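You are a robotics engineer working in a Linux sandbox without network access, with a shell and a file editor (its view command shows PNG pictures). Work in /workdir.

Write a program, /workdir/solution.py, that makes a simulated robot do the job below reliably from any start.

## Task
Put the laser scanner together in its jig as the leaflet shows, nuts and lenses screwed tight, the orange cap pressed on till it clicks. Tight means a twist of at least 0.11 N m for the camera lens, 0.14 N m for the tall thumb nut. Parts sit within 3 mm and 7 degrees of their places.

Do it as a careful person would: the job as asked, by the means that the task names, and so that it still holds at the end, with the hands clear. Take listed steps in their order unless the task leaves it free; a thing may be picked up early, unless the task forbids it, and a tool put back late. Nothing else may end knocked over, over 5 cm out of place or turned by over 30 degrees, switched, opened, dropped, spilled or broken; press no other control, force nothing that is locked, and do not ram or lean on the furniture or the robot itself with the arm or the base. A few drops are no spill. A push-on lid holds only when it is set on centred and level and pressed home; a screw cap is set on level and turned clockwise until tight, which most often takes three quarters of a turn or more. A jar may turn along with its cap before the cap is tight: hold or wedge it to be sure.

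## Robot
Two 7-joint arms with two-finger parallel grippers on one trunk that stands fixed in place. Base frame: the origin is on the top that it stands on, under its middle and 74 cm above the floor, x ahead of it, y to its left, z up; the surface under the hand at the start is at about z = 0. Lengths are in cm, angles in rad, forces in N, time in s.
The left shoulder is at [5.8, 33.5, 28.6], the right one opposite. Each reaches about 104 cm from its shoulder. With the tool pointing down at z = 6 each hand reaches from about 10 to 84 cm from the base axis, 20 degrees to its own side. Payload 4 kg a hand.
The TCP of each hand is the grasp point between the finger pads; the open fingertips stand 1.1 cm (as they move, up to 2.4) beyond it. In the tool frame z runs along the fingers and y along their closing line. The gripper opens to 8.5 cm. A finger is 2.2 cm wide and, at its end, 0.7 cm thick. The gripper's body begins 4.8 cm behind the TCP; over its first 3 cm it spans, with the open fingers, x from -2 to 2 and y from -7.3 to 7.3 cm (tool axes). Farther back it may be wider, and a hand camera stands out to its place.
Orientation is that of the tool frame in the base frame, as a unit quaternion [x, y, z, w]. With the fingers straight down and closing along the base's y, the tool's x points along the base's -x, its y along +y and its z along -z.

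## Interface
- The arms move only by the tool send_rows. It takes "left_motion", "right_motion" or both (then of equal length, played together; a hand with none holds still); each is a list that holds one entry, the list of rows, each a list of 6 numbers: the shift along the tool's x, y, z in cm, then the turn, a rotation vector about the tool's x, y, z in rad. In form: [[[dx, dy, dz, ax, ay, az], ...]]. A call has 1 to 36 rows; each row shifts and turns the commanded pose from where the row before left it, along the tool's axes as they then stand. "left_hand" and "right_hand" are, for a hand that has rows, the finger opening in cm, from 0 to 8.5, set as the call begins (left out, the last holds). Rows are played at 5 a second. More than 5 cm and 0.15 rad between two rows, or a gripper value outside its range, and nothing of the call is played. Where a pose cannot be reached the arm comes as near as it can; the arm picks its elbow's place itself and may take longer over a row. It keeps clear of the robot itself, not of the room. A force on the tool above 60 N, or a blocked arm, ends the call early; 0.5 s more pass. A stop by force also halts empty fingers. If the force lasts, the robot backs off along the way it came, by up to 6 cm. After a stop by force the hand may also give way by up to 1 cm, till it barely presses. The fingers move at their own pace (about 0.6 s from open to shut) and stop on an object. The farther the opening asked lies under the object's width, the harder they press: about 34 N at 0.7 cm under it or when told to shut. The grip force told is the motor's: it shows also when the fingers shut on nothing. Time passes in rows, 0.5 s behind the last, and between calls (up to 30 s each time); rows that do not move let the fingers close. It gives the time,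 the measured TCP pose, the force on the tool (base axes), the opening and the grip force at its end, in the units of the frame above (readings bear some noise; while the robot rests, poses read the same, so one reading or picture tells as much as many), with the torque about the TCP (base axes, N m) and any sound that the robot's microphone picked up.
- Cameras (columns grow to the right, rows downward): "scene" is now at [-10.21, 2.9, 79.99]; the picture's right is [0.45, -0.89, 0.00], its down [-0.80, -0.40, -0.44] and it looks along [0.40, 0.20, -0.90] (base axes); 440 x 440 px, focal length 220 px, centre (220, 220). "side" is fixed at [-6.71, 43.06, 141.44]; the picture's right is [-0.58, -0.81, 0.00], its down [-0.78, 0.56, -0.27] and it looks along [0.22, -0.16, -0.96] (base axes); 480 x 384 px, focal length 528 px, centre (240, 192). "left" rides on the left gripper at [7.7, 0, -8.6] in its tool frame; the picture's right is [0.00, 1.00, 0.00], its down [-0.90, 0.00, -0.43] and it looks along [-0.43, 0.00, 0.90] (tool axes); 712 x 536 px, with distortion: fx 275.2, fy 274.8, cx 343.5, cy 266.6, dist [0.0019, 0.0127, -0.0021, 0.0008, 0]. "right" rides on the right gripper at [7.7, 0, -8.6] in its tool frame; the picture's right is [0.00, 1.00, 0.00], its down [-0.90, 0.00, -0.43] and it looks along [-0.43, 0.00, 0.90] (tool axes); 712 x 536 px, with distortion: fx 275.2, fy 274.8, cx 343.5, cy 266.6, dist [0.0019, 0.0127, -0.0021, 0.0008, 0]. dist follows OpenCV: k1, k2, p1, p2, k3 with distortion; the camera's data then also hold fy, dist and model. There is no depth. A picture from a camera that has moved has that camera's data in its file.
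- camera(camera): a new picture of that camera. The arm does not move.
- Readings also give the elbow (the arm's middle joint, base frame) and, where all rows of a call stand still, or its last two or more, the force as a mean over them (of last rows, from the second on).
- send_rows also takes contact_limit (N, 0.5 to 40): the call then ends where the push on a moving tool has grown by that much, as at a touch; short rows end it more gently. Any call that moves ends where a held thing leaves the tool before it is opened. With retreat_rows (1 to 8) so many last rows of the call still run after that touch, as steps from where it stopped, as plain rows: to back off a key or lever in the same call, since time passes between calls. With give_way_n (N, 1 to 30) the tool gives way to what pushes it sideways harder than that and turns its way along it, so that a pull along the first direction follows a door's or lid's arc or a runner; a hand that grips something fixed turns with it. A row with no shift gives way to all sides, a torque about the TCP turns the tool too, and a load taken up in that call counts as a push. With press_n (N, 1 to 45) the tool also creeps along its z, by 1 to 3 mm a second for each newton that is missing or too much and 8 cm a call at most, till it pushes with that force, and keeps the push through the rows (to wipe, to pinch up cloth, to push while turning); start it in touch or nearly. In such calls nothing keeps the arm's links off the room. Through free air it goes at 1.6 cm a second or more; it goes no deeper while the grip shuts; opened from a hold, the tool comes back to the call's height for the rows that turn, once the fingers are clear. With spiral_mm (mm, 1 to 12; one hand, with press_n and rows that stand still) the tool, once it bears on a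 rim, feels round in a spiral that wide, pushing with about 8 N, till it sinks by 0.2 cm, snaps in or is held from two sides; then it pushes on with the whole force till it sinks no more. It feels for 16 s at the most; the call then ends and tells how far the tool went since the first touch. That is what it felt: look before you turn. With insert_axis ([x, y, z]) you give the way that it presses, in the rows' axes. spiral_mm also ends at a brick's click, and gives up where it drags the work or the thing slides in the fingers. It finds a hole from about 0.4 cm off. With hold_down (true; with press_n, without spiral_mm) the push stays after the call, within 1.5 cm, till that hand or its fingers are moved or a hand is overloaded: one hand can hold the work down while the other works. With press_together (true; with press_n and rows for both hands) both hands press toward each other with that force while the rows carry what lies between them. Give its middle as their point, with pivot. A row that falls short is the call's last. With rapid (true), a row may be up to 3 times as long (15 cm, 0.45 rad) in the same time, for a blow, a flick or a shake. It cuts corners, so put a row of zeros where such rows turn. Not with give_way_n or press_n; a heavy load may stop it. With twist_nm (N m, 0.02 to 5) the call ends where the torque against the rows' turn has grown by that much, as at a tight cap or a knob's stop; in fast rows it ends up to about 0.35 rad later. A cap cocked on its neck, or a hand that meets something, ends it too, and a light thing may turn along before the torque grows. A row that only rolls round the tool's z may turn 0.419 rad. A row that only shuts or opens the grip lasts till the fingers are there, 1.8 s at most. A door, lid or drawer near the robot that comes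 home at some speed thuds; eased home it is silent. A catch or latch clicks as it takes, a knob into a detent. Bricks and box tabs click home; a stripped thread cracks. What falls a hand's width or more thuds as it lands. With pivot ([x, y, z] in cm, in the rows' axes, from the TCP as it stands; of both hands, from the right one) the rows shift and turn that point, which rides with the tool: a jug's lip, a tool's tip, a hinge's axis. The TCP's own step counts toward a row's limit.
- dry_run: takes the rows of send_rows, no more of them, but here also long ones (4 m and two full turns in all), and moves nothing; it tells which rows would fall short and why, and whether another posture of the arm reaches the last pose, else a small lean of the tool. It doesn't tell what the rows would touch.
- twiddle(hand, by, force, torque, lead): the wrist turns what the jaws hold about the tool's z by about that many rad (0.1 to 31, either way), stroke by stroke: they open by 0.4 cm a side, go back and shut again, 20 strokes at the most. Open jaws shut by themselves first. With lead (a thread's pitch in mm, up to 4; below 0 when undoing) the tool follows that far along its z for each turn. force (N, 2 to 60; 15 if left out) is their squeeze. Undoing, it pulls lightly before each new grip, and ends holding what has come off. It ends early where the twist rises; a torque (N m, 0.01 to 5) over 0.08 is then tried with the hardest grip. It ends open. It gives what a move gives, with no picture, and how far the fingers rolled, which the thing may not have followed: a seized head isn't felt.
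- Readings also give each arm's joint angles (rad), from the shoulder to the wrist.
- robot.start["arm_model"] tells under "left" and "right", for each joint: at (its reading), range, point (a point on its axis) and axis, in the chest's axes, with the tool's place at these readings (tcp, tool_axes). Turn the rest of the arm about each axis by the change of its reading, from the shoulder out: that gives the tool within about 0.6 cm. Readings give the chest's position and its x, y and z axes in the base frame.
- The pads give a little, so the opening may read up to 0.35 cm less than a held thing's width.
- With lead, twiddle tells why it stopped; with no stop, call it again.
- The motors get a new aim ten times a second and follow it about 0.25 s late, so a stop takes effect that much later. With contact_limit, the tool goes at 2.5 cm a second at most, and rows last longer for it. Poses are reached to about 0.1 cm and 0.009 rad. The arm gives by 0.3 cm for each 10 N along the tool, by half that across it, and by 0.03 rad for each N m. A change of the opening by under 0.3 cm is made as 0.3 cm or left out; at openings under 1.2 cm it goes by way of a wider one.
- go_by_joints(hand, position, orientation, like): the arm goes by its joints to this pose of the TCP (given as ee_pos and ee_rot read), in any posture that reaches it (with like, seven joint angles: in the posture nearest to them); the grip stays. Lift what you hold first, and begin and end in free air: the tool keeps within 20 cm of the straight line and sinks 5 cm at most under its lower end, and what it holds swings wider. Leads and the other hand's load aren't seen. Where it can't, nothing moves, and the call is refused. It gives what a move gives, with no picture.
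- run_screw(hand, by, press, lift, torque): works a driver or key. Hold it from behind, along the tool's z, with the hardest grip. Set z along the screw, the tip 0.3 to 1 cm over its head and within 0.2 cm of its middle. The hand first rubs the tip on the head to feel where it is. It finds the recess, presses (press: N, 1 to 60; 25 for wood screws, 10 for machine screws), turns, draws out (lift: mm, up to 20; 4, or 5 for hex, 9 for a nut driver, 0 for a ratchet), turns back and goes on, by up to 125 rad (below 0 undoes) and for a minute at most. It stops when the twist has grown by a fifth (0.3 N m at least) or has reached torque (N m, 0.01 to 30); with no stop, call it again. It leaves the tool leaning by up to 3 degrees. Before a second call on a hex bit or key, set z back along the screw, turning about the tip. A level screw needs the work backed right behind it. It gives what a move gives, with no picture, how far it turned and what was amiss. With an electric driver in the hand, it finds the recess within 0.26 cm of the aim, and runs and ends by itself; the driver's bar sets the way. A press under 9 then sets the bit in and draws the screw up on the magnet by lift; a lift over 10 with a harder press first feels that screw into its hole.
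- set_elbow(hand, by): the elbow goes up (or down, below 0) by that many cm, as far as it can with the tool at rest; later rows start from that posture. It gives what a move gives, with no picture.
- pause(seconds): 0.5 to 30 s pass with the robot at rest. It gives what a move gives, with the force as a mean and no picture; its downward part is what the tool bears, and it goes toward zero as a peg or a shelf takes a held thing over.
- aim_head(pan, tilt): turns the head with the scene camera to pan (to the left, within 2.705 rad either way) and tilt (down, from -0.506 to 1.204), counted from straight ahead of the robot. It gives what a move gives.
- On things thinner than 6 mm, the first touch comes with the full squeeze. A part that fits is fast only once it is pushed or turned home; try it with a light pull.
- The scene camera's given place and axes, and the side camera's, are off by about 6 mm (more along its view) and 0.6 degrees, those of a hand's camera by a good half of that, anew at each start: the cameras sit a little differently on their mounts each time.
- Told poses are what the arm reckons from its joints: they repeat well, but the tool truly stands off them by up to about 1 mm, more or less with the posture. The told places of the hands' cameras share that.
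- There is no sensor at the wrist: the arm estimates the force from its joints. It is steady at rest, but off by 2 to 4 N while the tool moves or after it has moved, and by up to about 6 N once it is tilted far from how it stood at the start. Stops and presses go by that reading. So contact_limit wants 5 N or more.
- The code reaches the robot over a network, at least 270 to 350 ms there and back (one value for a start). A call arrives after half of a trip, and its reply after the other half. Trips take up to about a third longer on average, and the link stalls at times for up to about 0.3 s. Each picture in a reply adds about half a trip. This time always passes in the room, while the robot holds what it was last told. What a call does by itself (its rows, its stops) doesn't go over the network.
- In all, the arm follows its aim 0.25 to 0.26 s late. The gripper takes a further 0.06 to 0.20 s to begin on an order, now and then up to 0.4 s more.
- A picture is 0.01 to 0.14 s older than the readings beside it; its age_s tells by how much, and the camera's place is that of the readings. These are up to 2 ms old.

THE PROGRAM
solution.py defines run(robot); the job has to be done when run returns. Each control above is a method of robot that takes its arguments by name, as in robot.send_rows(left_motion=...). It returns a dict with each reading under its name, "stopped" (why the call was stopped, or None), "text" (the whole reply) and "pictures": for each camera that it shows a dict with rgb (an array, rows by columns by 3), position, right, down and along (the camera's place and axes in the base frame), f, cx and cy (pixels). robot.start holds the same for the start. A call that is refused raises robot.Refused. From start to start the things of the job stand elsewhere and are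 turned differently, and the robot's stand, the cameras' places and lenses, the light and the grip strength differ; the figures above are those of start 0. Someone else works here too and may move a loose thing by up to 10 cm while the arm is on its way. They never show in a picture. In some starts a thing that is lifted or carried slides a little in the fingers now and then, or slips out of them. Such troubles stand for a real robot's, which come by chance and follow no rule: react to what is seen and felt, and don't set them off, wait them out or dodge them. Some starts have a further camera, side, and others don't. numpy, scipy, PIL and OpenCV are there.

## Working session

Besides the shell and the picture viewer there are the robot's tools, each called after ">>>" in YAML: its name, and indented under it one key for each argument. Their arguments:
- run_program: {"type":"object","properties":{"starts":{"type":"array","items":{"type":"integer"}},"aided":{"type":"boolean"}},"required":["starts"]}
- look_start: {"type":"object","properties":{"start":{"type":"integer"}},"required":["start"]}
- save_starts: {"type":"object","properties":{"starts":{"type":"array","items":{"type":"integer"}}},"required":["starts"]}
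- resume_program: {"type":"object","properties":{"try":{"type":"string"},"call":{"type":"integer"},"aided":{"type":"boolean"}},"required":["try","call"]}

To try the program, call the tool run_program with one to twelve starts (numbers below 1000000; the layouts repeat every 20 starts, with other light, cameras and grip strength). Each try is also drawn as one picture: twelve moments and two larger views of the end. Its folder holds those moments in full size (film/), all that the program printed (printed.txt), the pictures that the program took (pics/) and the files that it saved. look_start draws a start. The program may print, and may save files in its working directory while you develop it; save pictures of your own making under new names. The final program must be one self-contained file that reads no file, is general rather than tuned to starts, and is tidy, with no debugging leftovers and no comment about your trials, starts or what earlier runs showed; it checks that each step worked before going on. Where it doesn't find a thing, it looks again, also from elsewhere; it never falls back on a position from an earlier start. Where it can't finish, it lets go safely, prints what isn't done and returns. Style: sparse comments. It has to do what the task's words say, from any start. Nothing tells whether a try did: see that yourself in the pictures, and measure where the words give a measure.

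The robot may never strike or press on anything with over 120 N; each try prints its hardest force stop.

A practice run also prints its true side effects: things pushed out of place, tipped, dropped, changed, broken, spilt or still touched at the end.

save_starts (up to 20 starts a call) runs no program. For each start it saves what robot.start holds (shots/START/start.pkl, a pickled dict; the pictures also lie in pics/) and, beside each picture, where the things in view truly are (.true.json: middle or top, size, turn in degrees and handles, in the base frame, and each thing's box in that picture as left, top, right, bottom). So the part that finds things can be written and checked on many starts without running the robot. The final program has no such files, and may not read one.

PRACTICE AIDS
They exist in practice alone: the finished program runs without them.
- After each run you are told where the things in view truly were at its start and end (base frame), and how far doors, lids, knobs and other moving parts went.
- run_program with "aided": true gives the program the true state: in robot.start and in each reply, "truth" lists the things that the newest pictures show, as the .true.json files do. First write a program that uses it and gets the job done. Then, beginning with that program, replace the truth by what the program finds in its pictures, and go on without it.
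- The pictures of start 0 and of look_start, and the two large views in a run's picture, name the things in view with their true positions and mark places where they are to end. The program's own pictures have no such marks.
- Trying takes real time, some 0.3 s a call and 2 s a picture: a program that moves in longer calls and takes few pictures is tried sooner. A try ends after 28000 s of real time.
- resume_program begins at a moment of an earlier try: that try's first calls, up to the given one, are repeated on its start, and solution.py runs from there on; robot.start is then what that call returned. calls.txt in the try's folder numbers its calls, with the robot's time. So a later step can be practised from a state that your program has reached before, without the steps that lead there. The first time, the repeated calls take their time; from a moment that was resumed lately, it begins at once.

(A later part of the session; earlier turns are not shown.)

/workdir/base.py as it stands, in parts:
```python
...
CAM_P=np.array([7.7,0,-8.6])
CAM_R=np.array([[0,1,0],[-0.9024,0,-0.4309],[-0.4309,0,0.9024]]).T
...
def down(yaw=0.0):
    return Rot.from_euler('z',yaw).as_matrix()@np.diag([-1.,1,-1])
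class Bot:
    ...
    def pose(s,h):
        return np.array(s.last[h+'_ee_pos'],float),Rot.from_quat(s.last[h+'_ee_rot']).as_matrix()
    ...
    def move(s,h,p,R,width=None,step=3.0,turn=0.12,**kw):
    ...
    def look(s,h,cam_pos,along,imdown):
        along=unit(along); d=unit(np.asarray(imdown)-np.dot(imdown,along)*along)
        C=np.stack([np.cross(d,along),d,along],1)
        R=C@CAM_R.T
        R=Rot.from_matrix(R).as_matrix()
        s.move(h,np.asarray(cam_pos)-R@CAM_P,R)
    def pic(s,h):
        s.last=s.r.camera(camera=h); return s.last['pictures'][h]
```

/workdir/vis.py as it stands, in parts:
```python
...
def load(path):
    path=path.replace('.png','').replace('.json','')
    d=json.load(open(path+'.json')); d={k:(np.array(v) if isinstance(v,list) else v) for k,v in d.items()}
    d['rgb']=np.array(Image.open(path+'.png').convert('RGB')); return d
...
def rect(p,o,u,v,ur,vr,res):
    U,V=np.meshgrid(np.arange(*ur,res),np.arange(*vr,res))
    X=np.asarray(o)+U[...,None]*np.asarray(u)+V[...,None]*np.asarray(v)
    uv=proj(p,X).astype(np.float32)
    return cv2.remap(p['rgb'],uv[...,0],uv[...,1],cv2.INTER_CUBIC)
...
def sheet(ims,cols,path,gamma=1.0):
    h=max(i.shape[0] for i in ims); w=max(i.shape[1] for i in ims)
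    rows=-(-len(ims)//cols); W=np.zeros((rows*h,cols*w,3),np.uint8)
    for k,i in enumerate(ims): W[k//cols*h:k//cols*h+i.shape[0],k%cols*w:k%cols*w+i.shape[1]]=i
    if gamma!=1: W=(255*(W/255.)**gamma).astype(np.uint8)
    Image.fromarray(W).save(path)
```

View /workdir/v/a.png

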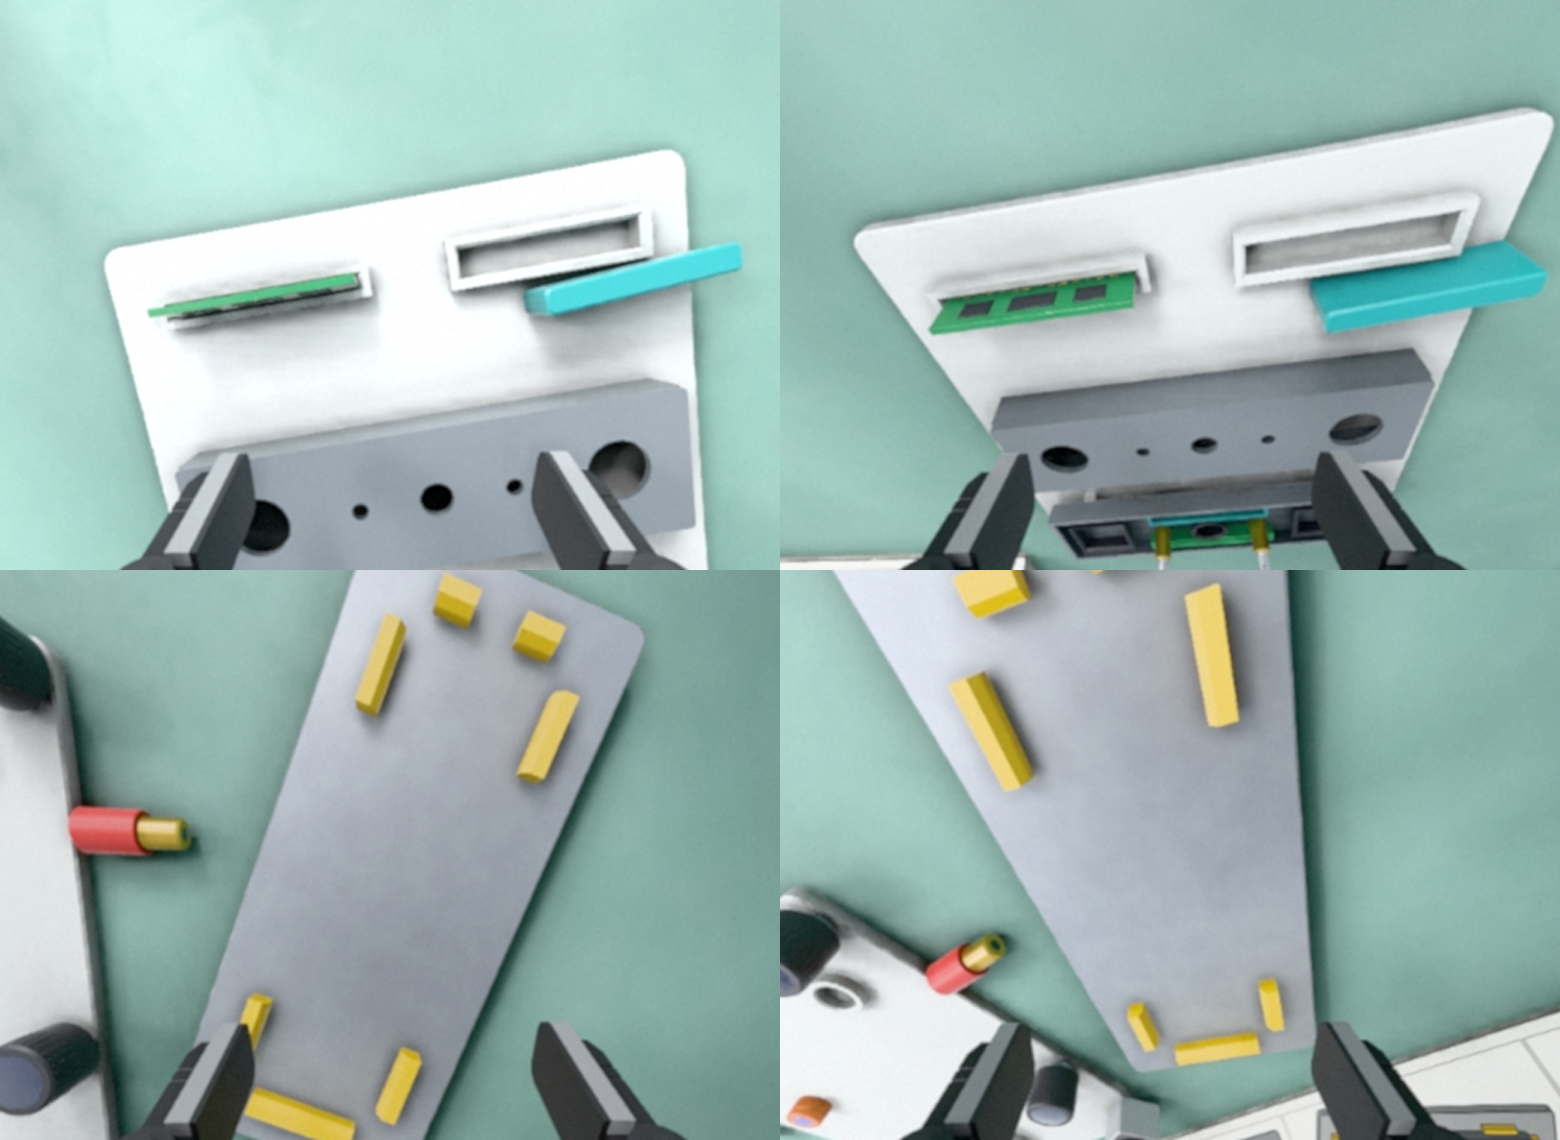

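View /workdir/v/b.png

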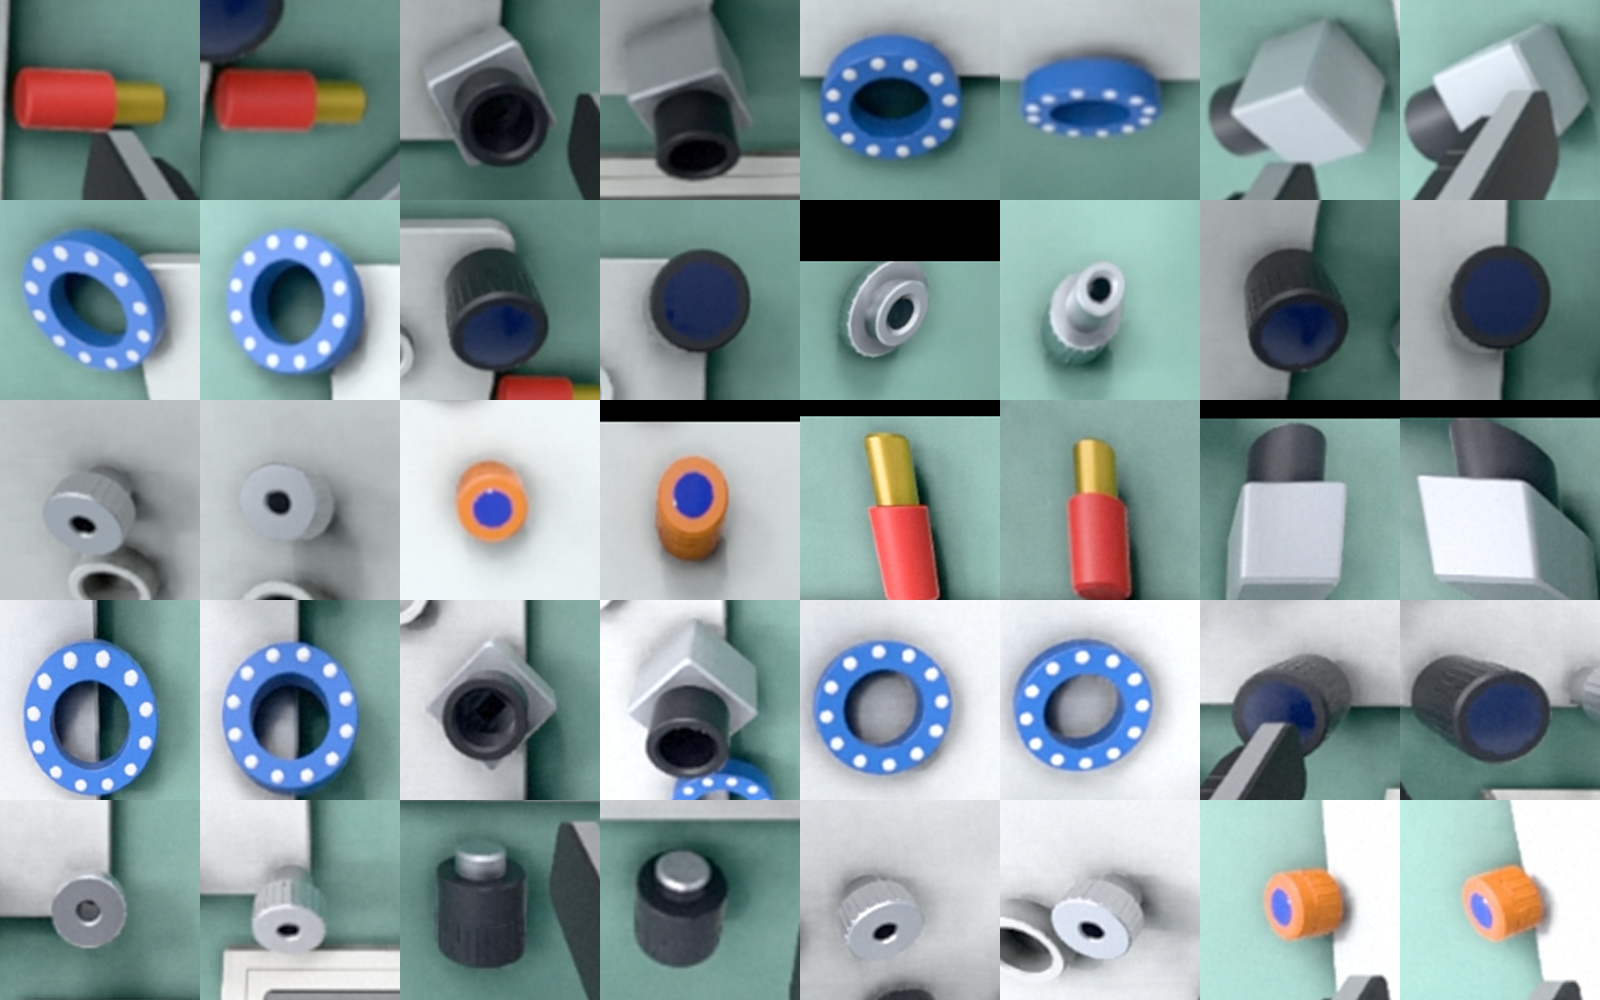

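```bash
cd /workdir
python3 -c "
from vis import *
ims=[]
for s in range(20):
    p=load(f'shots/{s}/pics/000_scene')
    im=rect(p,[0,0,0],[0,-1,0],[-1,0,0],(-100,100),(-95,25),0.6)
    for g in range(-100,100,20):
        cv2.line(im,(int((g+100)/.6),0),(int((g+100)/.6),400),(255,0,0) if g==0 else (0,0,0),1)
    for g in range(-80,25,20):
        cv2.line(im,(0,int((g+95)/.6)),(400,int((g+95)/.6)),(255,0,0) if g==0 else (0,0,0),1)
    cv2.putText(im,str(s),(5,20),0,0.7,(255,0,0),2)
    ims.append(im)
sheet(ims,4,'v/a.png')
"
```

```text
(no output)
```

View /workdir/v/a.png

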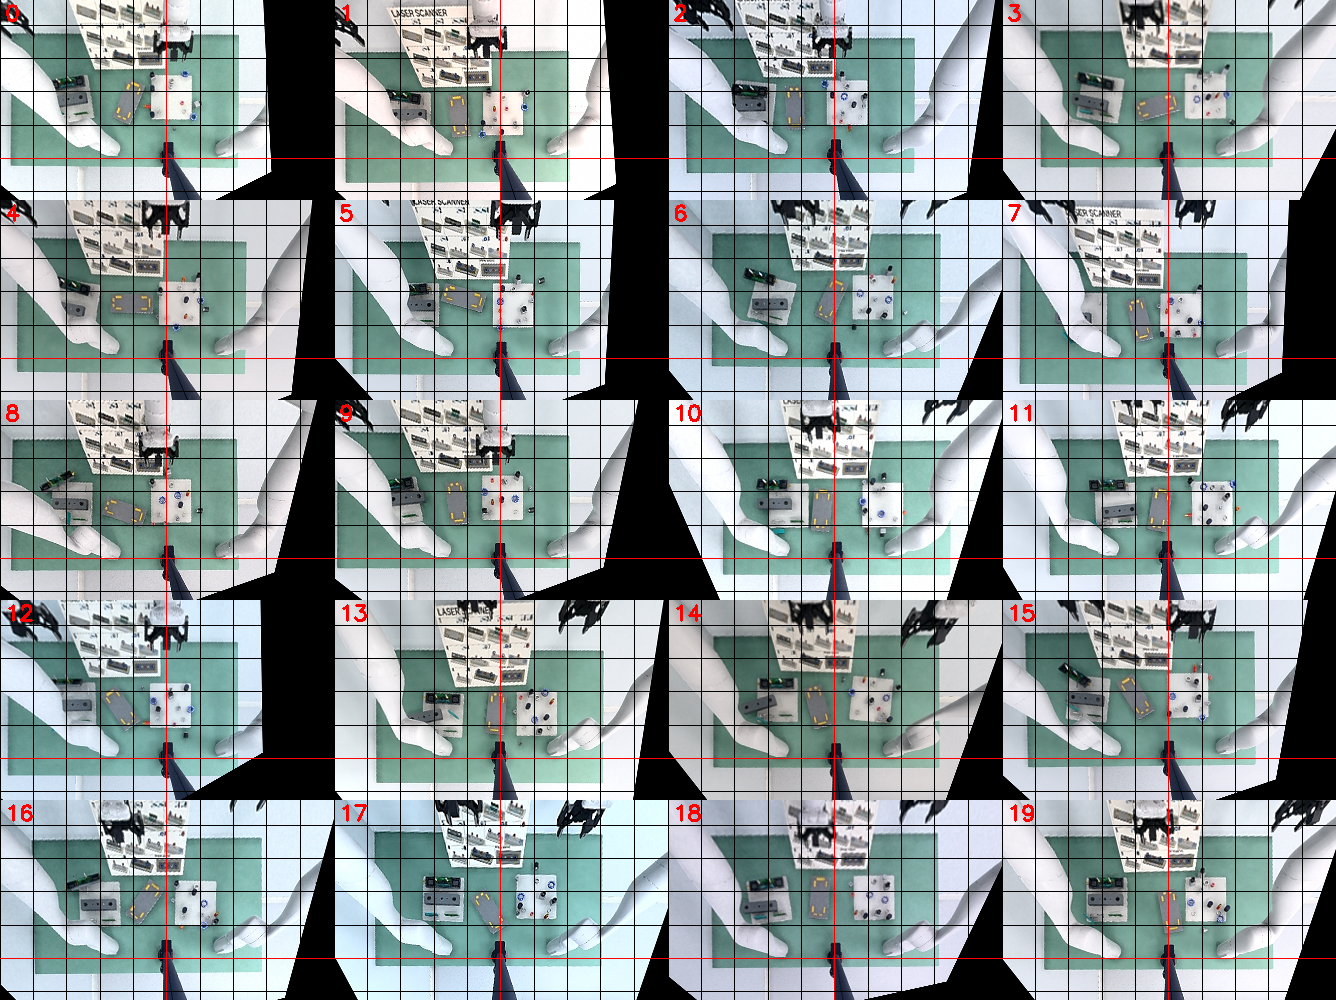

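```bash
cd /workdir
python3 -c "
import pickle,numpy as np
from scipy.spatial.transform import Rotation as Rot
np.set_printoptions(precision=3,suppress=True,linewidth=150)
for st in (0,3):
  s=pickle.load(open(f'shots/{st}/start.pkl','rb'))
  for h in('left','right'):
    m=s['arm_model'][h]
    P=np.array(m['point']);A=np.array(m['axis']);t=np.array(m['tcp']);R=np.array(m['tool_axes']).T
    for i in range(6,-1,-1):
        Q=Rot.from_rotvec(-A[i]*m['at'][i]).as_matrix()
        P[i+1:]=(P[i+1:]-P[i])@Q.T+P[i];A[i+1:]=A[i+1:]@Q.T;t=Q@(t-P[i])+P[i];R=Q@R
    print(h);print(np.c_[P,A]);print(t,R.ravel())
"
```

```text
left
[[  6.     33.    -12.83    0.      0.     -1.   ]
 [  6.005  33.541  -0.      0.      1.      0.   ]
 [  6.     34.169  21.041  -0.     -0.      1.   ]
 [  6.003  33.537  42.08    0.      1.      0.   ]
 [  6.008  32.899  62.918   0.     -0.      1.   ]
 [  6.013  32.877  73.514   0.      1.      0.   ]
 [  6.016  32.864  90.254   0.      0.      1.   ]]
[  6.024  32.865 104.464] [-1. -0.  0.  0. -1.  0.  0.  0.  1.]
right
[[  6.    -33.    -12.83    0.      0.      1.   ]
 [  5.997 -33.537   0.     -0.      1.      0.   ]
 [  5.997 -34.172  21.046  -0.      0.     -1.   ]
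 [  5.999 -33.533  42.08    0.      1.     -0.   ]
 [  5.999 -32.896  62.925  -0.     -0.     -1.   ]
 [  6.    -32.877  73.518   0.      1.     -0.   ]
 [  6.    -32.859  90.258   0.     -0.     -1.   ]]
[  5.998 -32.858 104.468] [-1.  0. -0. -0. -1.  0. -0.  0.  1.]
left
[[  6.     33.    -12.83    0.      0.     -1.   ]
 [  6.004  33.536   0.      0.      1.      0.   ]
 [  6.002  34.176  21.037   0.     -0.      1.   ]
 [  5.999  33.537  42.081   0.      1.      0.   ]
 [  6.004  32.902  62.927   0.     -0.      1.   ]
 [  6.007  32.881  73.516   0.      1.      0.   ]
 [  6.005  32.863  90.266   0.     -0.      1.   ]]
[  6.008  32.866 104.466] [-1. -0.  0.  0. -1. -0.  0. -0.  1.]
right
[[  6.    -33.    -12.83    0.      0.      1.   ]
 [  5.996 -33.538   0.     -0.      1.      0.   ]
 [  5.993 -34.175  21.045  -0.      0.     -1.   ]
 [  5.996 -33.528  42.085   0.      1.      0.   ]
 [  5.999 -32.89   62.93   -0.     -0.     -1.   ]
 [  6.005 -32.874  73.519   0.      1.      0.   ]
 [  6.006 -32.858  90.259  -0.      0.     -1.   ]]
[  6.006 -32.859 104.469] [-1. -0.  0.  0. -1. -0.  0. -0.  1.]
```

```bash
cd /workdir; cat > kin0.py <<'EOF'
import numpy as np
from scipy.spatial.transform import Rotation as Rot
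UPPER,FORE,HAND=42.08,31.435,30.95
SH={'left':np.array([6.,33,28.6]),'right':np.array([6.,-33,28.6])}
SG={'left':np.array([-1,1,1,1,1,1,1.]),'right':np.array([1,1,-1,1,-1,1,-1.])}
LIM=np.array([3.054,2.199,3.054,2.53,3.054,2.042,3.054])
R0=np.diag([-1.,-1,1])
def rz(a):
    c,s=np.cos(a),np.sin(a);o=np.zeros_like(c)
    return np.stack([c,-s,o,s,c,o,o,o,o+1],-1).reshape(np.shape(a)+(3,3))
def ry(a):
    c,s=np.cos(a),np.sin(a);o=np.zeros_like(c)
    return np.stack([c,o,s,o,o+1,o,-s,o,c],-1).reshape(np.shape(a)+(3,3))
def fk(h,q):
    q=np.asarray(q)*SG[h]
    A=rz(q[...,0])@ry(q[...,1]); B=A@rz(q[...,2])@ry(q[...,3]); C=B@rz(q[...,4])@ry(q[...,5])@rz(q[...,6])
    E=SH[h]+UPPER*A[...,2]; W=E+FORE*B[...,2]
    return E,W,W+HAND*C[...,2],C@R0
def wrap(a): return (a+np.pi)%(2*np.pi)-np.pi
def ik(h,p,R,psi,back=False):
    W=p-HAND*R[...,2]-SH[h]; d=np.linalg.norm(W,axis=-1); u=W/d[...,None]
    q4=np.arccos(np.clip((d*d-UPPER**2-FORE**2)/(2*UPPER*FORE),-1,1))
    al=np.arctan2(FORE*np.sin(q4),UPPER+FORE*np.cos(q4))
    n2=np.cross([0,0,1.],u); n2/=np.linalg.norm(n2,axis=-1,keepdims=True); n1=np.cross(u,n2)
    e=u*np.cos(al)[...,None]+np.sin(al)[...,None]*(np.cos(psi)*n1+np.sin(psi)*n2)
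    q1=np.arctan2(e[...,1],e[...,0]); q2=np.arccos(e[...,2])
    if back: q1,q2=wrap(q1+np.pi),-q2
    A=rz(q1)@ry(q2); f=np.einsum('...ji,...j->...i',A,W-UPPER*e)
    q3=np.arctan2(f[...,1],f[...,0])
    M=np.swapaxes(A@rz(q3)@ry(q4),-1,-2)@R@R0
    q=np.stack([q1,q2,q3,q4,np.arctan2(M[...,1,2],M[...,0,2]),np.arccos(np.clip(M[...,2,2],-1,1)),np.arctan2(M[...,2,1],-M[...,2,0])],-1)
    return q*SG[h]
EOF
cat > solution.py <<'EOF'
import sys,os,json
sys.path.insert(0,'/workdir')
from base import *
from kin0 import *
np.set_printoptions(precision=2,suppress=True,linewidth=150)
def run(robot):
    b=Bot(robot)
    def gj(h,p,R,psi=0):
        p=np.array(p,float); q=ik(h,p,R,psi); t=b.last['time_s']; q0=np.array(b.last[h+'_joint angles']); w=time.time()
        try: b.last=robot.go_by_joints(hand=h,position=p.tolist(),orientation=Rot.from_matrix(R).as_quat().tolist(),like=q.tolist())
        except robot.Refused as e: print('REF',e); return
        b.cmd[h]=(p,R); q1=np.array(b.last[h+'_joint angles'])
        print('gj',h,'dt %.1f real %.1f'%(b.last['time_s']-t,time.time()-w),'dqmax %.2f'%abs(q1-q0).max(),'q',q,'err',q1-q,b.pose(h)[0]-p,fk(h,q1)[2]-p,b.last['stopped'])
    gj('left',[35,45,25],down(np.pi*0.8))
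    print(b.last['text'].split('\n')[-8:])
    gj('right',[35,-20,25],down(np.pi))
    gj('right',[35,-20,25],down(np.pi),0.4)
    gj('right',[37,-20,25],down(np.pi),0.4)
    gj('right',[35,0,20],down(-0.5))
    gj('right',[35,0,20],down(1.5))
    gj('right',[40,-50,15],down(np.pi))
    for w in (8.5,5.8,3,1,0):
        b.move('right',[40,-50,4],down(np.pi),width=w)
        t=b.last['time_s'];wt=time.time()
        r=b.last=robot.send_rows(right_motion=[[[0,0,0.2,0,0,0]]*20],contact_limit=5)
        print(w,r['right_width'],r['right_ee_pos'],r['right_contact_force'],r['stopped'],r['time_s']-t,time.time()-wt)
        if w==3: print(r['text'])
        b.cmd['right']=b.pose('right')
        b.move('right',[40,-50,12],down(np.pi)); b.pic('right')
    for p,R in (([45,-50,20],down(np.pi)@ry(1.1)),([45,-50,20],down(np.pi/2)@ry(-1.1))):
        gj('right',p,R); 
        b.last=robot.aim_head(pan=-0.7,tilt=0.8); b.pic('scene')
    gj('right',[35,-5,22],down(np.pi/2))
    b.look('left',[35,30,28],[0,-1,-0.0],[0,0,1]); b.pic('left')
    gj('right',[35,-5,22],down(np.pi)); b.move('right',[35,-5,22],down(np.pi),width=3); b.pic('left')
    gj('right',[35,-5,22],down(np.pi/2)); b.pic('left')
EOF
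```

```text
(no output)
```

>>> run_program:
  starts: [18]
  aided: true

```text
start 18: the program crashed; ended at 83 s after 27 calls; force stops 0; side effects: none; picture: runs/005_start18/film.png
truly, at the start (base frame, cm): assembly jig middle [36.1, 9.0, 1.2], turned -5.0 degrees; back shell middle [43.3, 40.4, 4.1], turned -83.0 degrees; flat battery middle [24.2, 43.8, 2.1], turned -83.0 degrees; circuit card middle [25.8, 32.4, 2.1], turned -83.0 degrees; front cover middle [30.5, 44.1, 1.9], turned -85.0 degrees; laser module middle [26.4, -12.3, 2.9], turned -135.0 degrees; camera module middle [41.6, -30.3, 2.9], turned 13.0 degrees; lamp ring middle [37.5, -20.7, 1.3], turned -113.0 degrees; camera module middle [26.1, -24.9, 2.9], turned 167.0 degrees; lamp ring middle [34.5, -29.7, 1.3], turned -30.0 degrees; camera lens middle [24.4, -17.7, 2.5], turned 137.0 degrees; tall thumb nut middle [46.9, -29.1, 2.0], turned -88.0 degrees; camera lens middle [23.8, -31.3, 2.5], turned 113.0 degrees; tall thumb nut middle [43.3, -9.4, 1.2], turned -137.0 degrees; laser window cap middle [37.7, -10.7, 1.1], turned -1.0 degrees; laser scanner leaflet middle [63.3, 1.8, 13.3], turned -91.0 degrees
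truly, at the end (base frame, cm): assembly jig middle [36.1, 9.0, 1.2], turned -5.0 degrees; back shell middle [43.3, 40.4, 4.1], turned -83.0 degrees; flat battery middle [24.2, 43.8, 2.1], turned -83.0 degrees; circuit card middle [25.8, 32.4, 2.1], turned -83.0 degrees; front cover middle [30.5, 44.1, 1.9], turned -85.0 degrees; laser module middle [26.4, -12.3, 2.9], turned -135.0 degrees; camera module middle [41.6, -30.3, 2.9], turned 13.0 degrees; lamp ring middle [37.5, -20.7, 1.3], turned -113.0 degrees; camera module middle [26.1, -24.9, 2.9], turned 167.0 degrees; lamp ring middle [34.5, -29.7, 1.3], turned -30.0 degrees; camera lens middle [24.4, -17.7, 2.5], turned 137.0 degrees; tall thumb nut middle [46.9, -29.1, 2.0], turned -88.0 degrees; camera lens middle [23.8, -31.3, 2.5], turned 113.0 degrees; tall thumb nut middle [43.3, -9.4, 1.2], turned -137.0 degrees; laser window cap middle [37.7, -10.7, 1.1], turned -1.0 degrees; casing parts board middle [34.9, 39.1, 0.8], turned -83.0 degrees
3
5.8 5.85 [39.95, -50.01, 1.92] [1.1, 0.7, 0.7] stopped in row 12 (right hand): the force on the tool changed by as much as was asked; the commanded pose now lies on the row's line, as far along as the tool got 3.1999999999999957 2.884788751602173
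3 2.99 [40.04, -50.05, 2.35] [0.9, -0.2, 1.4] stopped in row 11 (right hand): the force on the tool changed by as much as was asked; the commanded pose now lies on the row's line, as far along as the tool got 2.8999999999999915 2.5783283710479736
time_s: 67.8
left_ee_pos: [34.95, 44.96, 25.02]
left_ee_rot: [0.952, -0.308, -0.001, 0.0]
left_contact_force: [0.2, -1.7, 0.7]
left_wrist_torque: [0.24, 0.0, -0.01]
left_width: 8.53
left_gripper_force: 0.1
left_joint angles: [-0.325, 0.082, 0.077, 1.969, -0.005, 1.093, 1.028]
left_elbow: [9.19, 34.61, 70.5]
right_ee_pos: [40.04, -50.05, 2.35]
right_ee_rot: [1.0, 0.0, 0.0, 0.0]
right_contact_force: [0.9, -0.2, 1.4]
right_wrist_torque: [-0.13, 0.32, 0.19]
right_width: 2.99
right_gripper_force: 0.0
right_joint angles: [-0.473, 0.649, -0.007, 2.079, 0.009, 0.414, 0.459]
right_elbow: [28.4, -45.11, 62.12]
right joints allow a turn about the tool's z of: [4.712, -3.665]
chest position: [0.0, 0.0, 28.59]
chest axes: [[1.0, 0.0, 0.0], [0.0, 1.0, 0.0], [0.0, 0.0, 1.0]]
head pan, tilt: [0.215, 0.908]
stopped in row 11 (right hand): the force on the tool changed by as much as was asked; the commanded pose now lies on the row's line, as far along as the tool got
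1 0.99 [40.01, -50.01, 2.41] [1.7, -1.3, 1.2] stopped in row 10 (right hand): the force on the tool changed by as much as was asked; the commanded pose now lies on the row's line, as far along as the tool got 2.9000000000000057 1.9290075302124023
0 0.0 [40.01, -50.05, 2.39] [0.9, -0.2, 1.1] stopped in row 11 (right hand): the force on the tool changed by as much as was asked; the commanded pose now lies on the row's line, as far along as the tool got 3.0 2.40451979637146
Traceback (most recent call last):
  File "solution.py", line 31, in run
    gj('right',p,R);
    ~~^^^^^^^^^^^^^
  File "solution.py", line 9, in gj
    p=np.array(p,float); q=ik(h,p,R,psi); t=b.last['time_s']; q0=np.array(b.last[h+'_joint angles']); w=time.time()
                                            ~~~~~~^^^^^^^^^^
KeyError: 'time_s'
```

```bash
cd /workdir; head -12 runs/005_start18/printed.txt | cut -c1-330; cat runs/005_start18/calls.txt | head -9
```

```text
gj left dt 4.8 real 4.0 dqmax 1.35 q [-0.39  0.08 -0.    1.97  0.    1.09  1.02] err [ 0.07 -0.    0.08  0.   -0.01  0.    0.01] [-0.08 -0.02  0.02] [-0.23  0.1   0.05] None
['right_wrist_torque: [-0.01, 0.03, -0.01]', 'right_width: 8.53', 'right_gripper_force: 0.0', 'right_joint angles: [-0.705, 0.574, -1.4, 1.484, 0.564, 1.552, 2.466]', 'right_elbow: [22.28, -48.3, 64.29]', 'chest position: [0.0, 0.0, 28.59]', 'chest axes: [[1.0, 0.0, 0.0], [0.0, 1.0, 0.0], [0.0, 0.0, 1.0]]', 'head pan, tilt: [0.2
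gj right dt 9.3 real 7.8 dqmax 2.89 q [ 0.42  0.09 -0.    1.96  0.    1.09 -0.42] err [-0.03  0.   -0.04 -0.    0.01  0.   -0.  ] [-0.04 -0.02  0.01] [ 0.03 -0.13  0.02] None
gj right dt 4.5 real 4.2 dqmax 1.44 q [ 1.55  0.3   1.4   1.96 -0.33  1.15 -0.01] err [ 0.06 -0.1   0.    0.03  0.1  -0.03 -0.09] [-0.05 -0.07  0.02] [-0.97 -1.31  0.31] None
gj right dt 1.4 real 1.4 dqmax 0.17 q [ 1.4   0.32  1.28  1.91 -0.34  1.16  0.  ] err [ 0.03 -0.06  0.    0.03  0.06 -0.02 -0.05] [ 0.02 -0.02 -0.05] [-0.98 -1.12  0.29] None
gj right dt 6.3 real 6.4 dqmax 1.83 q [ 0.85  0.42 -0.    1.7   0.    1.03  1.79] err [-0.03 -0.   -0.04  0.    0.02 -0.   -0.01] [ 0.01 -0.01  0.  ] [ 0.15 -0.01  0.04] None
gj right dt 13.2 real 12.6 dqmax 4.25 q [ 0.85  0.42  0.    1.7  -0.    1.03 -2.49] err [ 0.02 -0.    0.03  0.   -0.01 -0.    0.02] [0.03 0.02 0.  ] [ 0.13 -0.08  0.04] None
gj right dt 9.4 real 10.4 dqmax 2.94 q [-0.46  0.37 -0.    1.96 -0.    0.8   0.46] err [-0.01  0.   -0.01 -0.    0.    0.    0.  ] [-0.03 -0.01 -0.02] [-0.12 -0.11  0.01] None
8.5 8.53 [40.02, -49.96, 1.08] [0.2, 0.6, 0.9] stopped in row 17 (right hand): the force on the tool changed by as much as was asked; the commanded pose now lies on the row's line, as far along as the tool got 4.299999999999997 4.017842769622803
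5.8 5.85 [39.95, -50.01, 1.92] [1.1, 0.7, 0.7] stopped in row 12 (right hand): the force on the tool changed by as much as was asked; the commanded pose now lies on the row's line, as far along as the tool got 3.1999999999999957 2.884788751602173
3 2.99 [40.04, -50.05, 2.35] [0.9, -0.2, 1.4] stopped in row 11 (right hand): the force on the tool changed by as much as was asked; the commanded pose now lies on the row's line, as far along as the tool got 2.8999999999999915 2.5783283710479736
time_s: 67.8
1 4.8 s go_by_joints
2 14.1 s go_by_joints
3 18.6 s go_by_joints
4 20.0 s go_by_joints
5 26.3 s go_by_joints
6 39.5 s go_by_joints
7 48.9 s go_by_joints
8 50.5 s send_rows
9 54.8 s send_rows
```

```bash
cd /workdir
sed -i "s/s.last=s.r.camera(camera=h); return s.last\['pictures'\]\[h\]/return s.r.camera(camera=h)['pictures'][h]/" base.py
cat > solution.py <<'EOF'
import sys,os,json
sys.path.insert(0,'/workdir')
from base import *
from kin0 import *
np.set_printoptions(precision=2,suppress=True,linewidth=150)
def run(robot):
    b=Bot(robot); log=[]
    def gj(h,p,R,psi=0):
        p=np.array(p,float); q=ik(h,p,R,psi)
        try: b.last=robot.go_by_joints(hand=h,position=p.tolist(),orientation=Rot.from_matrix(R).as_quat().tolist(),like=q.tolist())
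        except robot.Refused as e: print('REF',e); return
        b.cmd[h]=(p,R)
    def jm(h,p,R,step=4.5,turn=0.14):
        p=np.array(p,float); q0=np.array(b.last[h+'_joint angles']); p0,Ra=b.cmd[h]
        qa=ik(h,p0,Ra,0.); qb=ik(h,p,R,0.)
        s=np.linspace(0,1,200); _,_,P,RR=fk(h,qa+(qb-qa)*s[:,None])
        c=np.r_[0,np.cumsum(np.maximum(np.linalg.norm(np.diff(P,axis=0),axis=1)/step,Rot.from_matrix(np.swapaxes(RR[:-1],1,2)@RR[1:]).magnitude()/turn))]
        n=int(np.ceil(c[-1])); _,_,P,RR=fk(h,qa+(qb-qa)*np.interp(np.linspace(0,c[-1],n+1),c,s)[:,None])
        rows=[[*(RR[i].T@(P[i+1]-P[i])),*Rot.from_matrix(RR[i].T@RR[i+1]).as_rotvec()] for i in range(n)]
        rows=np.array(rows).tolist(); t=b.last['time_s']
        for i in range(0,n,36): b.last=robot.send_rows(**{h+'_motion':[rows[i:i+36]]})
        b.cmd[h]=(p,R); q1=np.array(b.last[h+'_joint angles']); log.append((h,q0,P,RR,q1))
        print(n,'dt %.1f'%(b.last['time_s']-t),q1,qb,b.pose(h)[0]-p,b.last[h+'_elbow'],b.last['stopped'])
    gj('left',[35,45,25],down(np.pi*0.8))
    gj('right',[35,-20,20],down(np.pi))
    rng=np.random.default_rng(1)
    for i in range(14):
        p=[rng.uniform(32,45),rng.uniform(-45,10),rng.uniform(12,22)]
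        az=np.arctan2(p[1]+33,p[0]-6)
        jm('right',p,down(az+np.pi+rng.uniform(-2.7,2.7)))
    pickle.dump(log,open('log.pkl','wb'))
    gj('right',[35,-10,20],down(np.pi))
    for rows in ([[0,0,0,0,0,0.4]]*5,[[0,0,0,0,0,-0.4]]*5,[[1,0,0,0,0,0.4]]*5,[[0,0,1,0,0,0.3]]):
        try:
            t=b.last['time_s']; b.last=robot.send_rows(right_motion=[rows]); print('roll',b.last['time_s']-t,b.last['right_joint angles'])
        except robot.Refused as e: print('REF',e)
    gj('right',[35,-8,22],down(np.pi/2))
    C=np.stack([[1,0,0],[0,0,1],[0,-1,0]],1)*[-1,-1,1]*[-1,-1,1]
    al=np.array([0,-1.,0]);d=np.array([0,0,1.]);C=np.stack([np.cross(d,al),d,al],1);R=Rot.from_matrix(C@CAM_R.T).as_matrix()
    gj('left',np.array([35,24,38])-R@CAM_P,R); b.pic('left')
    gj('right',[35,-8,22],down(np.pi)); b.pic('left')
    gj('right',[35,-8,22],down(-np.pi/2)); b.pic('left')
    b.move('right',[35,-8,22],down(-np.pi/2),width=3); b.pic('left')
EOF
```

```text
(no output)
```

>>> run_program:
  starts: [18]
  aided: true

```text
start 18: the program ran to its end; ended at 115 s after 30 calls; force stops 0; side effects: none; picture: runs/006_start18/film.png
truly, at the start (base frame, cm): assembly jig middle [36.1, 9.0, 1.2], turned -5.0 degrees; back shell middle [43.3, 40.4, 4.1], turned -83.0 degrees; flat battery middle [24.2, 43.8, 2.1], turned -83.0 degrees; circuit card middle [25.8, 32.4, 2.1], turned -83.0 degrees; front cover middle [30.5, 44.1, 1.9], turned -85.0 degrees; laser module middle [26.4, -12.3, 2.9], turned -135.0 degrees; camera module middle [41.6, -30.3, 2.9], turned 13.0 degrees; lamp ring middle [37.5, -20.7, 1.3], turned -113.0 degrees; camera module middle [26.1, -24.9, 2.9], turned 167.0 degrees; lamp ring middle [34.5, -29.7, 1.3],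 turned -30.0 degrees; camera lens middle [24.4, -17.7, 2.5], turned 137.0 degrees; tall thumb nut middle [46.9, -29.1, 2.0], turned -88.0 degrees; camera lens middle [23.8, -31.3, 2.5], turned 113.0 degrees; tall thumb nut middle [43.3, -9.4, 1.2], turned -137.0 degrees; laser window cap middle [37.7, -10.7, 1.1], turned -1.0 degrees; laser scanner leaflet middle [63.3, 1.8, 13.3], turned -91.0 degrees
truly, at the end (base frame, cm): assembly jig middle [36.1, 9.0, 1.2], turned -5.0 degrees; back shell middle [43.3, 40.4, 4.1], turned -83.0 degrees; flat battery middle [24.2, 43.8, 2.1], turned -83.0 degrees; circuit card middle [25.8, 32.4, 2.1], turned -83.0 degrees; front cover middle [30.5, 44.1, 1.9], turned -85.0 degrees; laser module middle [26.4, -12.3, 2.9], turned -135.0 degrees; camera module middle [41.6, -30.3, 2.9], turned 13.0 degrees; lamp ring middle [37.5, -20.7, 1.3], turned -113.0 degrees; camera module middle [26.1, -24.9, 2.9], turned 167.0 degrees; lamp ring middle [34.5, -29.7, 1.3], turned -30.0 degrees; camera lens middle [24.4, -17.7, 2.5], turned 137.0 degrees; tall thumb nut middle [46.9, -29.1, 2.0], turned -88.0 degrees; camera lens middle [23.8, -31.3, 2.5], turned 113.0 degrees; tall thumb nut middle [43.3, -9.4, 1.2], turned -137.0 degrees; laser window cap middle [37.7, -10.7, 1.1], turned -1.0 degrees; optics parts board middle [36.1, -23.4, 1.0], turned -90.0 degrees
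24 dt 5.6 [ 0.48  0.79 -0.73  1.48  0.56  1.09  1.99] [ 0.89  0.66 -0.    1.5   0.    0.98  2.42] [-0.04 -0.02  0.01] [32.52, -20.11, 58.58] None
25 dt 5.8 [ 0.36  0.17  0.01  2.05 -0.    0.93 -0.48] [ 0.36  0.17  0.    2.05 -0.    0.93 -0.49] [ 0.06 -0.06  0.  ] [12.7, -31.1, 70.09] None
5 dt 2.6 [-0.15  0.24  0.2   1.99 -0.06  0.93  0.27] [-0.31  0.23  0.    1.99 -0.    0.92  0.21] [ 0.08 -0.05  0.05] [15.69, -35.0, 69.5] None
10 dt 3.5 [ 0.73  0.48 -0.1   1.78  0.05  0.88 -0.29] [ 0.8   0.48  0.    1.78 -0.    0.88 -0.25] [ 0.08 -0.11 -0.  ] [20.89, -20.5, 65.91] None
11 dt 3.0 [ 0.6   0.24  0.31  2.24 -0.12  0.68 -1.14] [ 0.35  0.24 -0.    2.23 -0.    0.68 -1.28] [ 0.07 -0.09  0.04] [14.6, -27.81, 69.51] None
26 dt 6.0 [-0.24  0.34 -0.42  1.99  0.18  0.85  2.43] [ 0.1   0.3  -0.    2.   -0.    0.84  2.6 ] [ 0.09 -0.07  0.02] [19.09, -36.8, 68.4] None
24 dt 6.5 [ 0.84  0.53  0.33  1.62 -0.2   1.03 -1.02] [ 0.63  0.52  0.    1.61 -0.    1.01 -1.2 ] [ 0.07 -0.04  0.01] [20.7, -17.41, 64.8] None
4 dt 1.6 [ 1.27  0.6   0.48  1.54 -0.3   1.07 -1.82] [ 0.97  0.57 -0.    1.53  0.    1.04 -2.07] [-0.09 -0.04 -0.03] [13.59, -10.31, 63.21] None
30 dt 6.8 [ 0.36  0.55 -0.55  1.64  0.31  1.04  1.98] [ 0.73  0.48  0.    1.66 -0.    1.    2.25] [-0.02 -0.08  0.08] [26.31, -25.98, 64.8] None
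35 dt 7.8 [ 1.02  0.23  0.55  2.15 -0.16  0.8  -2.16] [ 0.57  0.22 -0.    2.13 -0.    0.79 -2.36] [ 0.05 -0.09 -0.02] [11.79, -24.68, 69.39] None
10 dt 2.8 [ 0.92  0.54  0.2   1.56 -0.12  1.05 -1.18] [ 0.79  0.54 -0.    1.55  0.    1.05 -1.3 ] [-0.11 -0.08 -0.1 ] [19.6, -16.01, 64.59] None
17 dt 4.2 [ 0.14  0.41 -0.36  1.85  0.17  0.91  1.21] [ 0.41  0.38 -0.    1.86  0.    0.9   1.37] [ 0.06 -0.06  0.  ] [22.51, -31.3, 67.29] None
5 dt 1.9 [ 0.48  0.48 -0.56  1.72  0.29  1.02  1.28] [ 0.87  0.42  0.    1.74 -0.    0.99  1.55] [-0.08 -0.11 -0.05] [23.31, -24.59, 65.99] None
28 dt 6.4 [ 1.15  0.5   0.43  1.84 -0.27  0.86 -2.  ] [ 0.85  0.48 -0.    1.82  0.    0.84 -2.26] [-0.   -0.12 -0.  ] [14.9, -14.69, 65.39] None
roll 2.4000000000000057 [1.63, 0.646, 1.494, 1.941, -0.689, 1.232, -1.887]
roll 2.200000000000003 [0.668, 0.274, 0.0, 1.911, 0.003, 0.958, -0.668]
REF row 1 steps farther than a row can; nothing moved
REF row 1 steps farther than a row can; nothing moved
```

```bash
cd /workdir; head -12 runs/006_start18/printed.txt | cut -c1-200; python3 -c "
from vis import *
fs=sorted(glob.glob('runs/006_start18/pics/0[0-9][0-9]_left.png'))[1:]
ims=[]
for f in fs:
    p=load(f); im=rect(p,[35,-8,22],[-1,0,0],[0,0,-1],(-12,12),(-24,4),0.06)
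    for g in range(-12,13,2): cv2.line(im,(int((g+12)/.06),0),(int((g+12)/.06),500),(255,0,0) if g==0 else (255,255,0),1)
    for g in range(-24,5,2): cv2.line(im,(0,int((g+24)/.06)),(500,int((g+24)/.06)),(255,0,0) if g==0 else (255,255,0),1)
    ims.append(im)
sheet(ims,4,'v/a.png',0.7)
"
```

```text
24 dt 5.6 [ 0.48  0.79 -0.73  1.48  0.56  1.09  1.99] [ 0.89  0.66 -0.    1.5   0.    0.98  2.42] [-0.04 -0.02  0.01] [32.52, -20.11, 58.58] None
25 dt 5.8 [ 0.36  0.17  0.01  2.05 -0.    0.93 -0.48] [ 0.36  0.17  0.    2.05 -0.    0.93 -0.49] [ 0.06 -0.06  0.  ] [12.7, -31.1, 70.09] None
5 dt 2.6 [-0.15  0.24  0.2   1.99 -0.06  0.93  0.27] [-0.31  0.23  0.    1.99 -0.    0.92  0.21] [ 0.08 -0.05  0.05] [15.69, -35.0, 69.5] None
10 dt 3.5 [ 0.73  0.48 -0.1   1.78  0.05  0.88 -0.29] [ 0.8   0.48  0.    1.78 -0.    0.88 -0.25] [ 0.08 -0.11 -0.  ] [20.89, -20.5, 65.91] None
11 dt 3.0 [ 0.6   0.24  0.31  2.24 -0.12  0.68 -1.14] [ 0.35  0.24 -0.    2.23 -0.    0.68 -1.28] [ 0.07 -0.09  0.04] [14.6, -27.81, 69.51] None
26 dt 6.0 [-0.24  0.34 -0.42  1.99  0.18  0.85  2.43] [ 0.1   0.3  -0.    2.   -0.    0.84  2.6 ] [ 0.09 -0.07  0.02] [19.09, -36.8, 68.4] None
24 dt 6.5 [ 0.84  0.53  0.33  1.62 -0.2   1.03 -1.02] [ 0.63  0.52  0.    1.61 -0.    1.01 -1.2 ] [ 0.07 -0.04  0.01] [20.7, -17.41, 64.8] None
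4 dt 1.6 [ 1.27  0.6   0.48  1.54 -0.3   1.07 -1.82] [ 0.97  0.57 -0.    1.53  0.    1.04 -2.07] [-0.09 -0.04 -0.03] [13.59, -10.31, 63.21] None
30 dt 6.8 [ 0.36  0.55 -0.55  1.64  0.31  1.04  1.98] [ 0.73  0.48  0.    1.66 -0.    1.    2.25] [-0.02 -0.08  0.08] [26.31, -25.98, 64.8] None
35 dt 7.8 [ 1.02  0.23  0.55  2.15 -0.16  0.8  -2.16] [ 0.57  0.22 -0.    2.13 -0.    0.79 -2.36] [ 0.05 -0.09 -0.02] [11.79, -24.68, 69.39] None
10 dt 2.8 [ 0.92  0.54  0.2   1.56 -0.12  1.05 -1.18] [ 0.79  0.54 -0.    1.55  0.    1.05 -1.3 ] [-0.11 -0.08 -0.1 ] [19.6, -16.01, 64.59] None
17 dt 4.2 [ 0.14  0.41 -0.36  1.85  0.17  0.91  1.21] [ 0.41  0.38 -0.    1.86  0.    0.9   1.37] [ 0.06 -0.06  0.  ] [22.51, -31.3, 67.29] None
```

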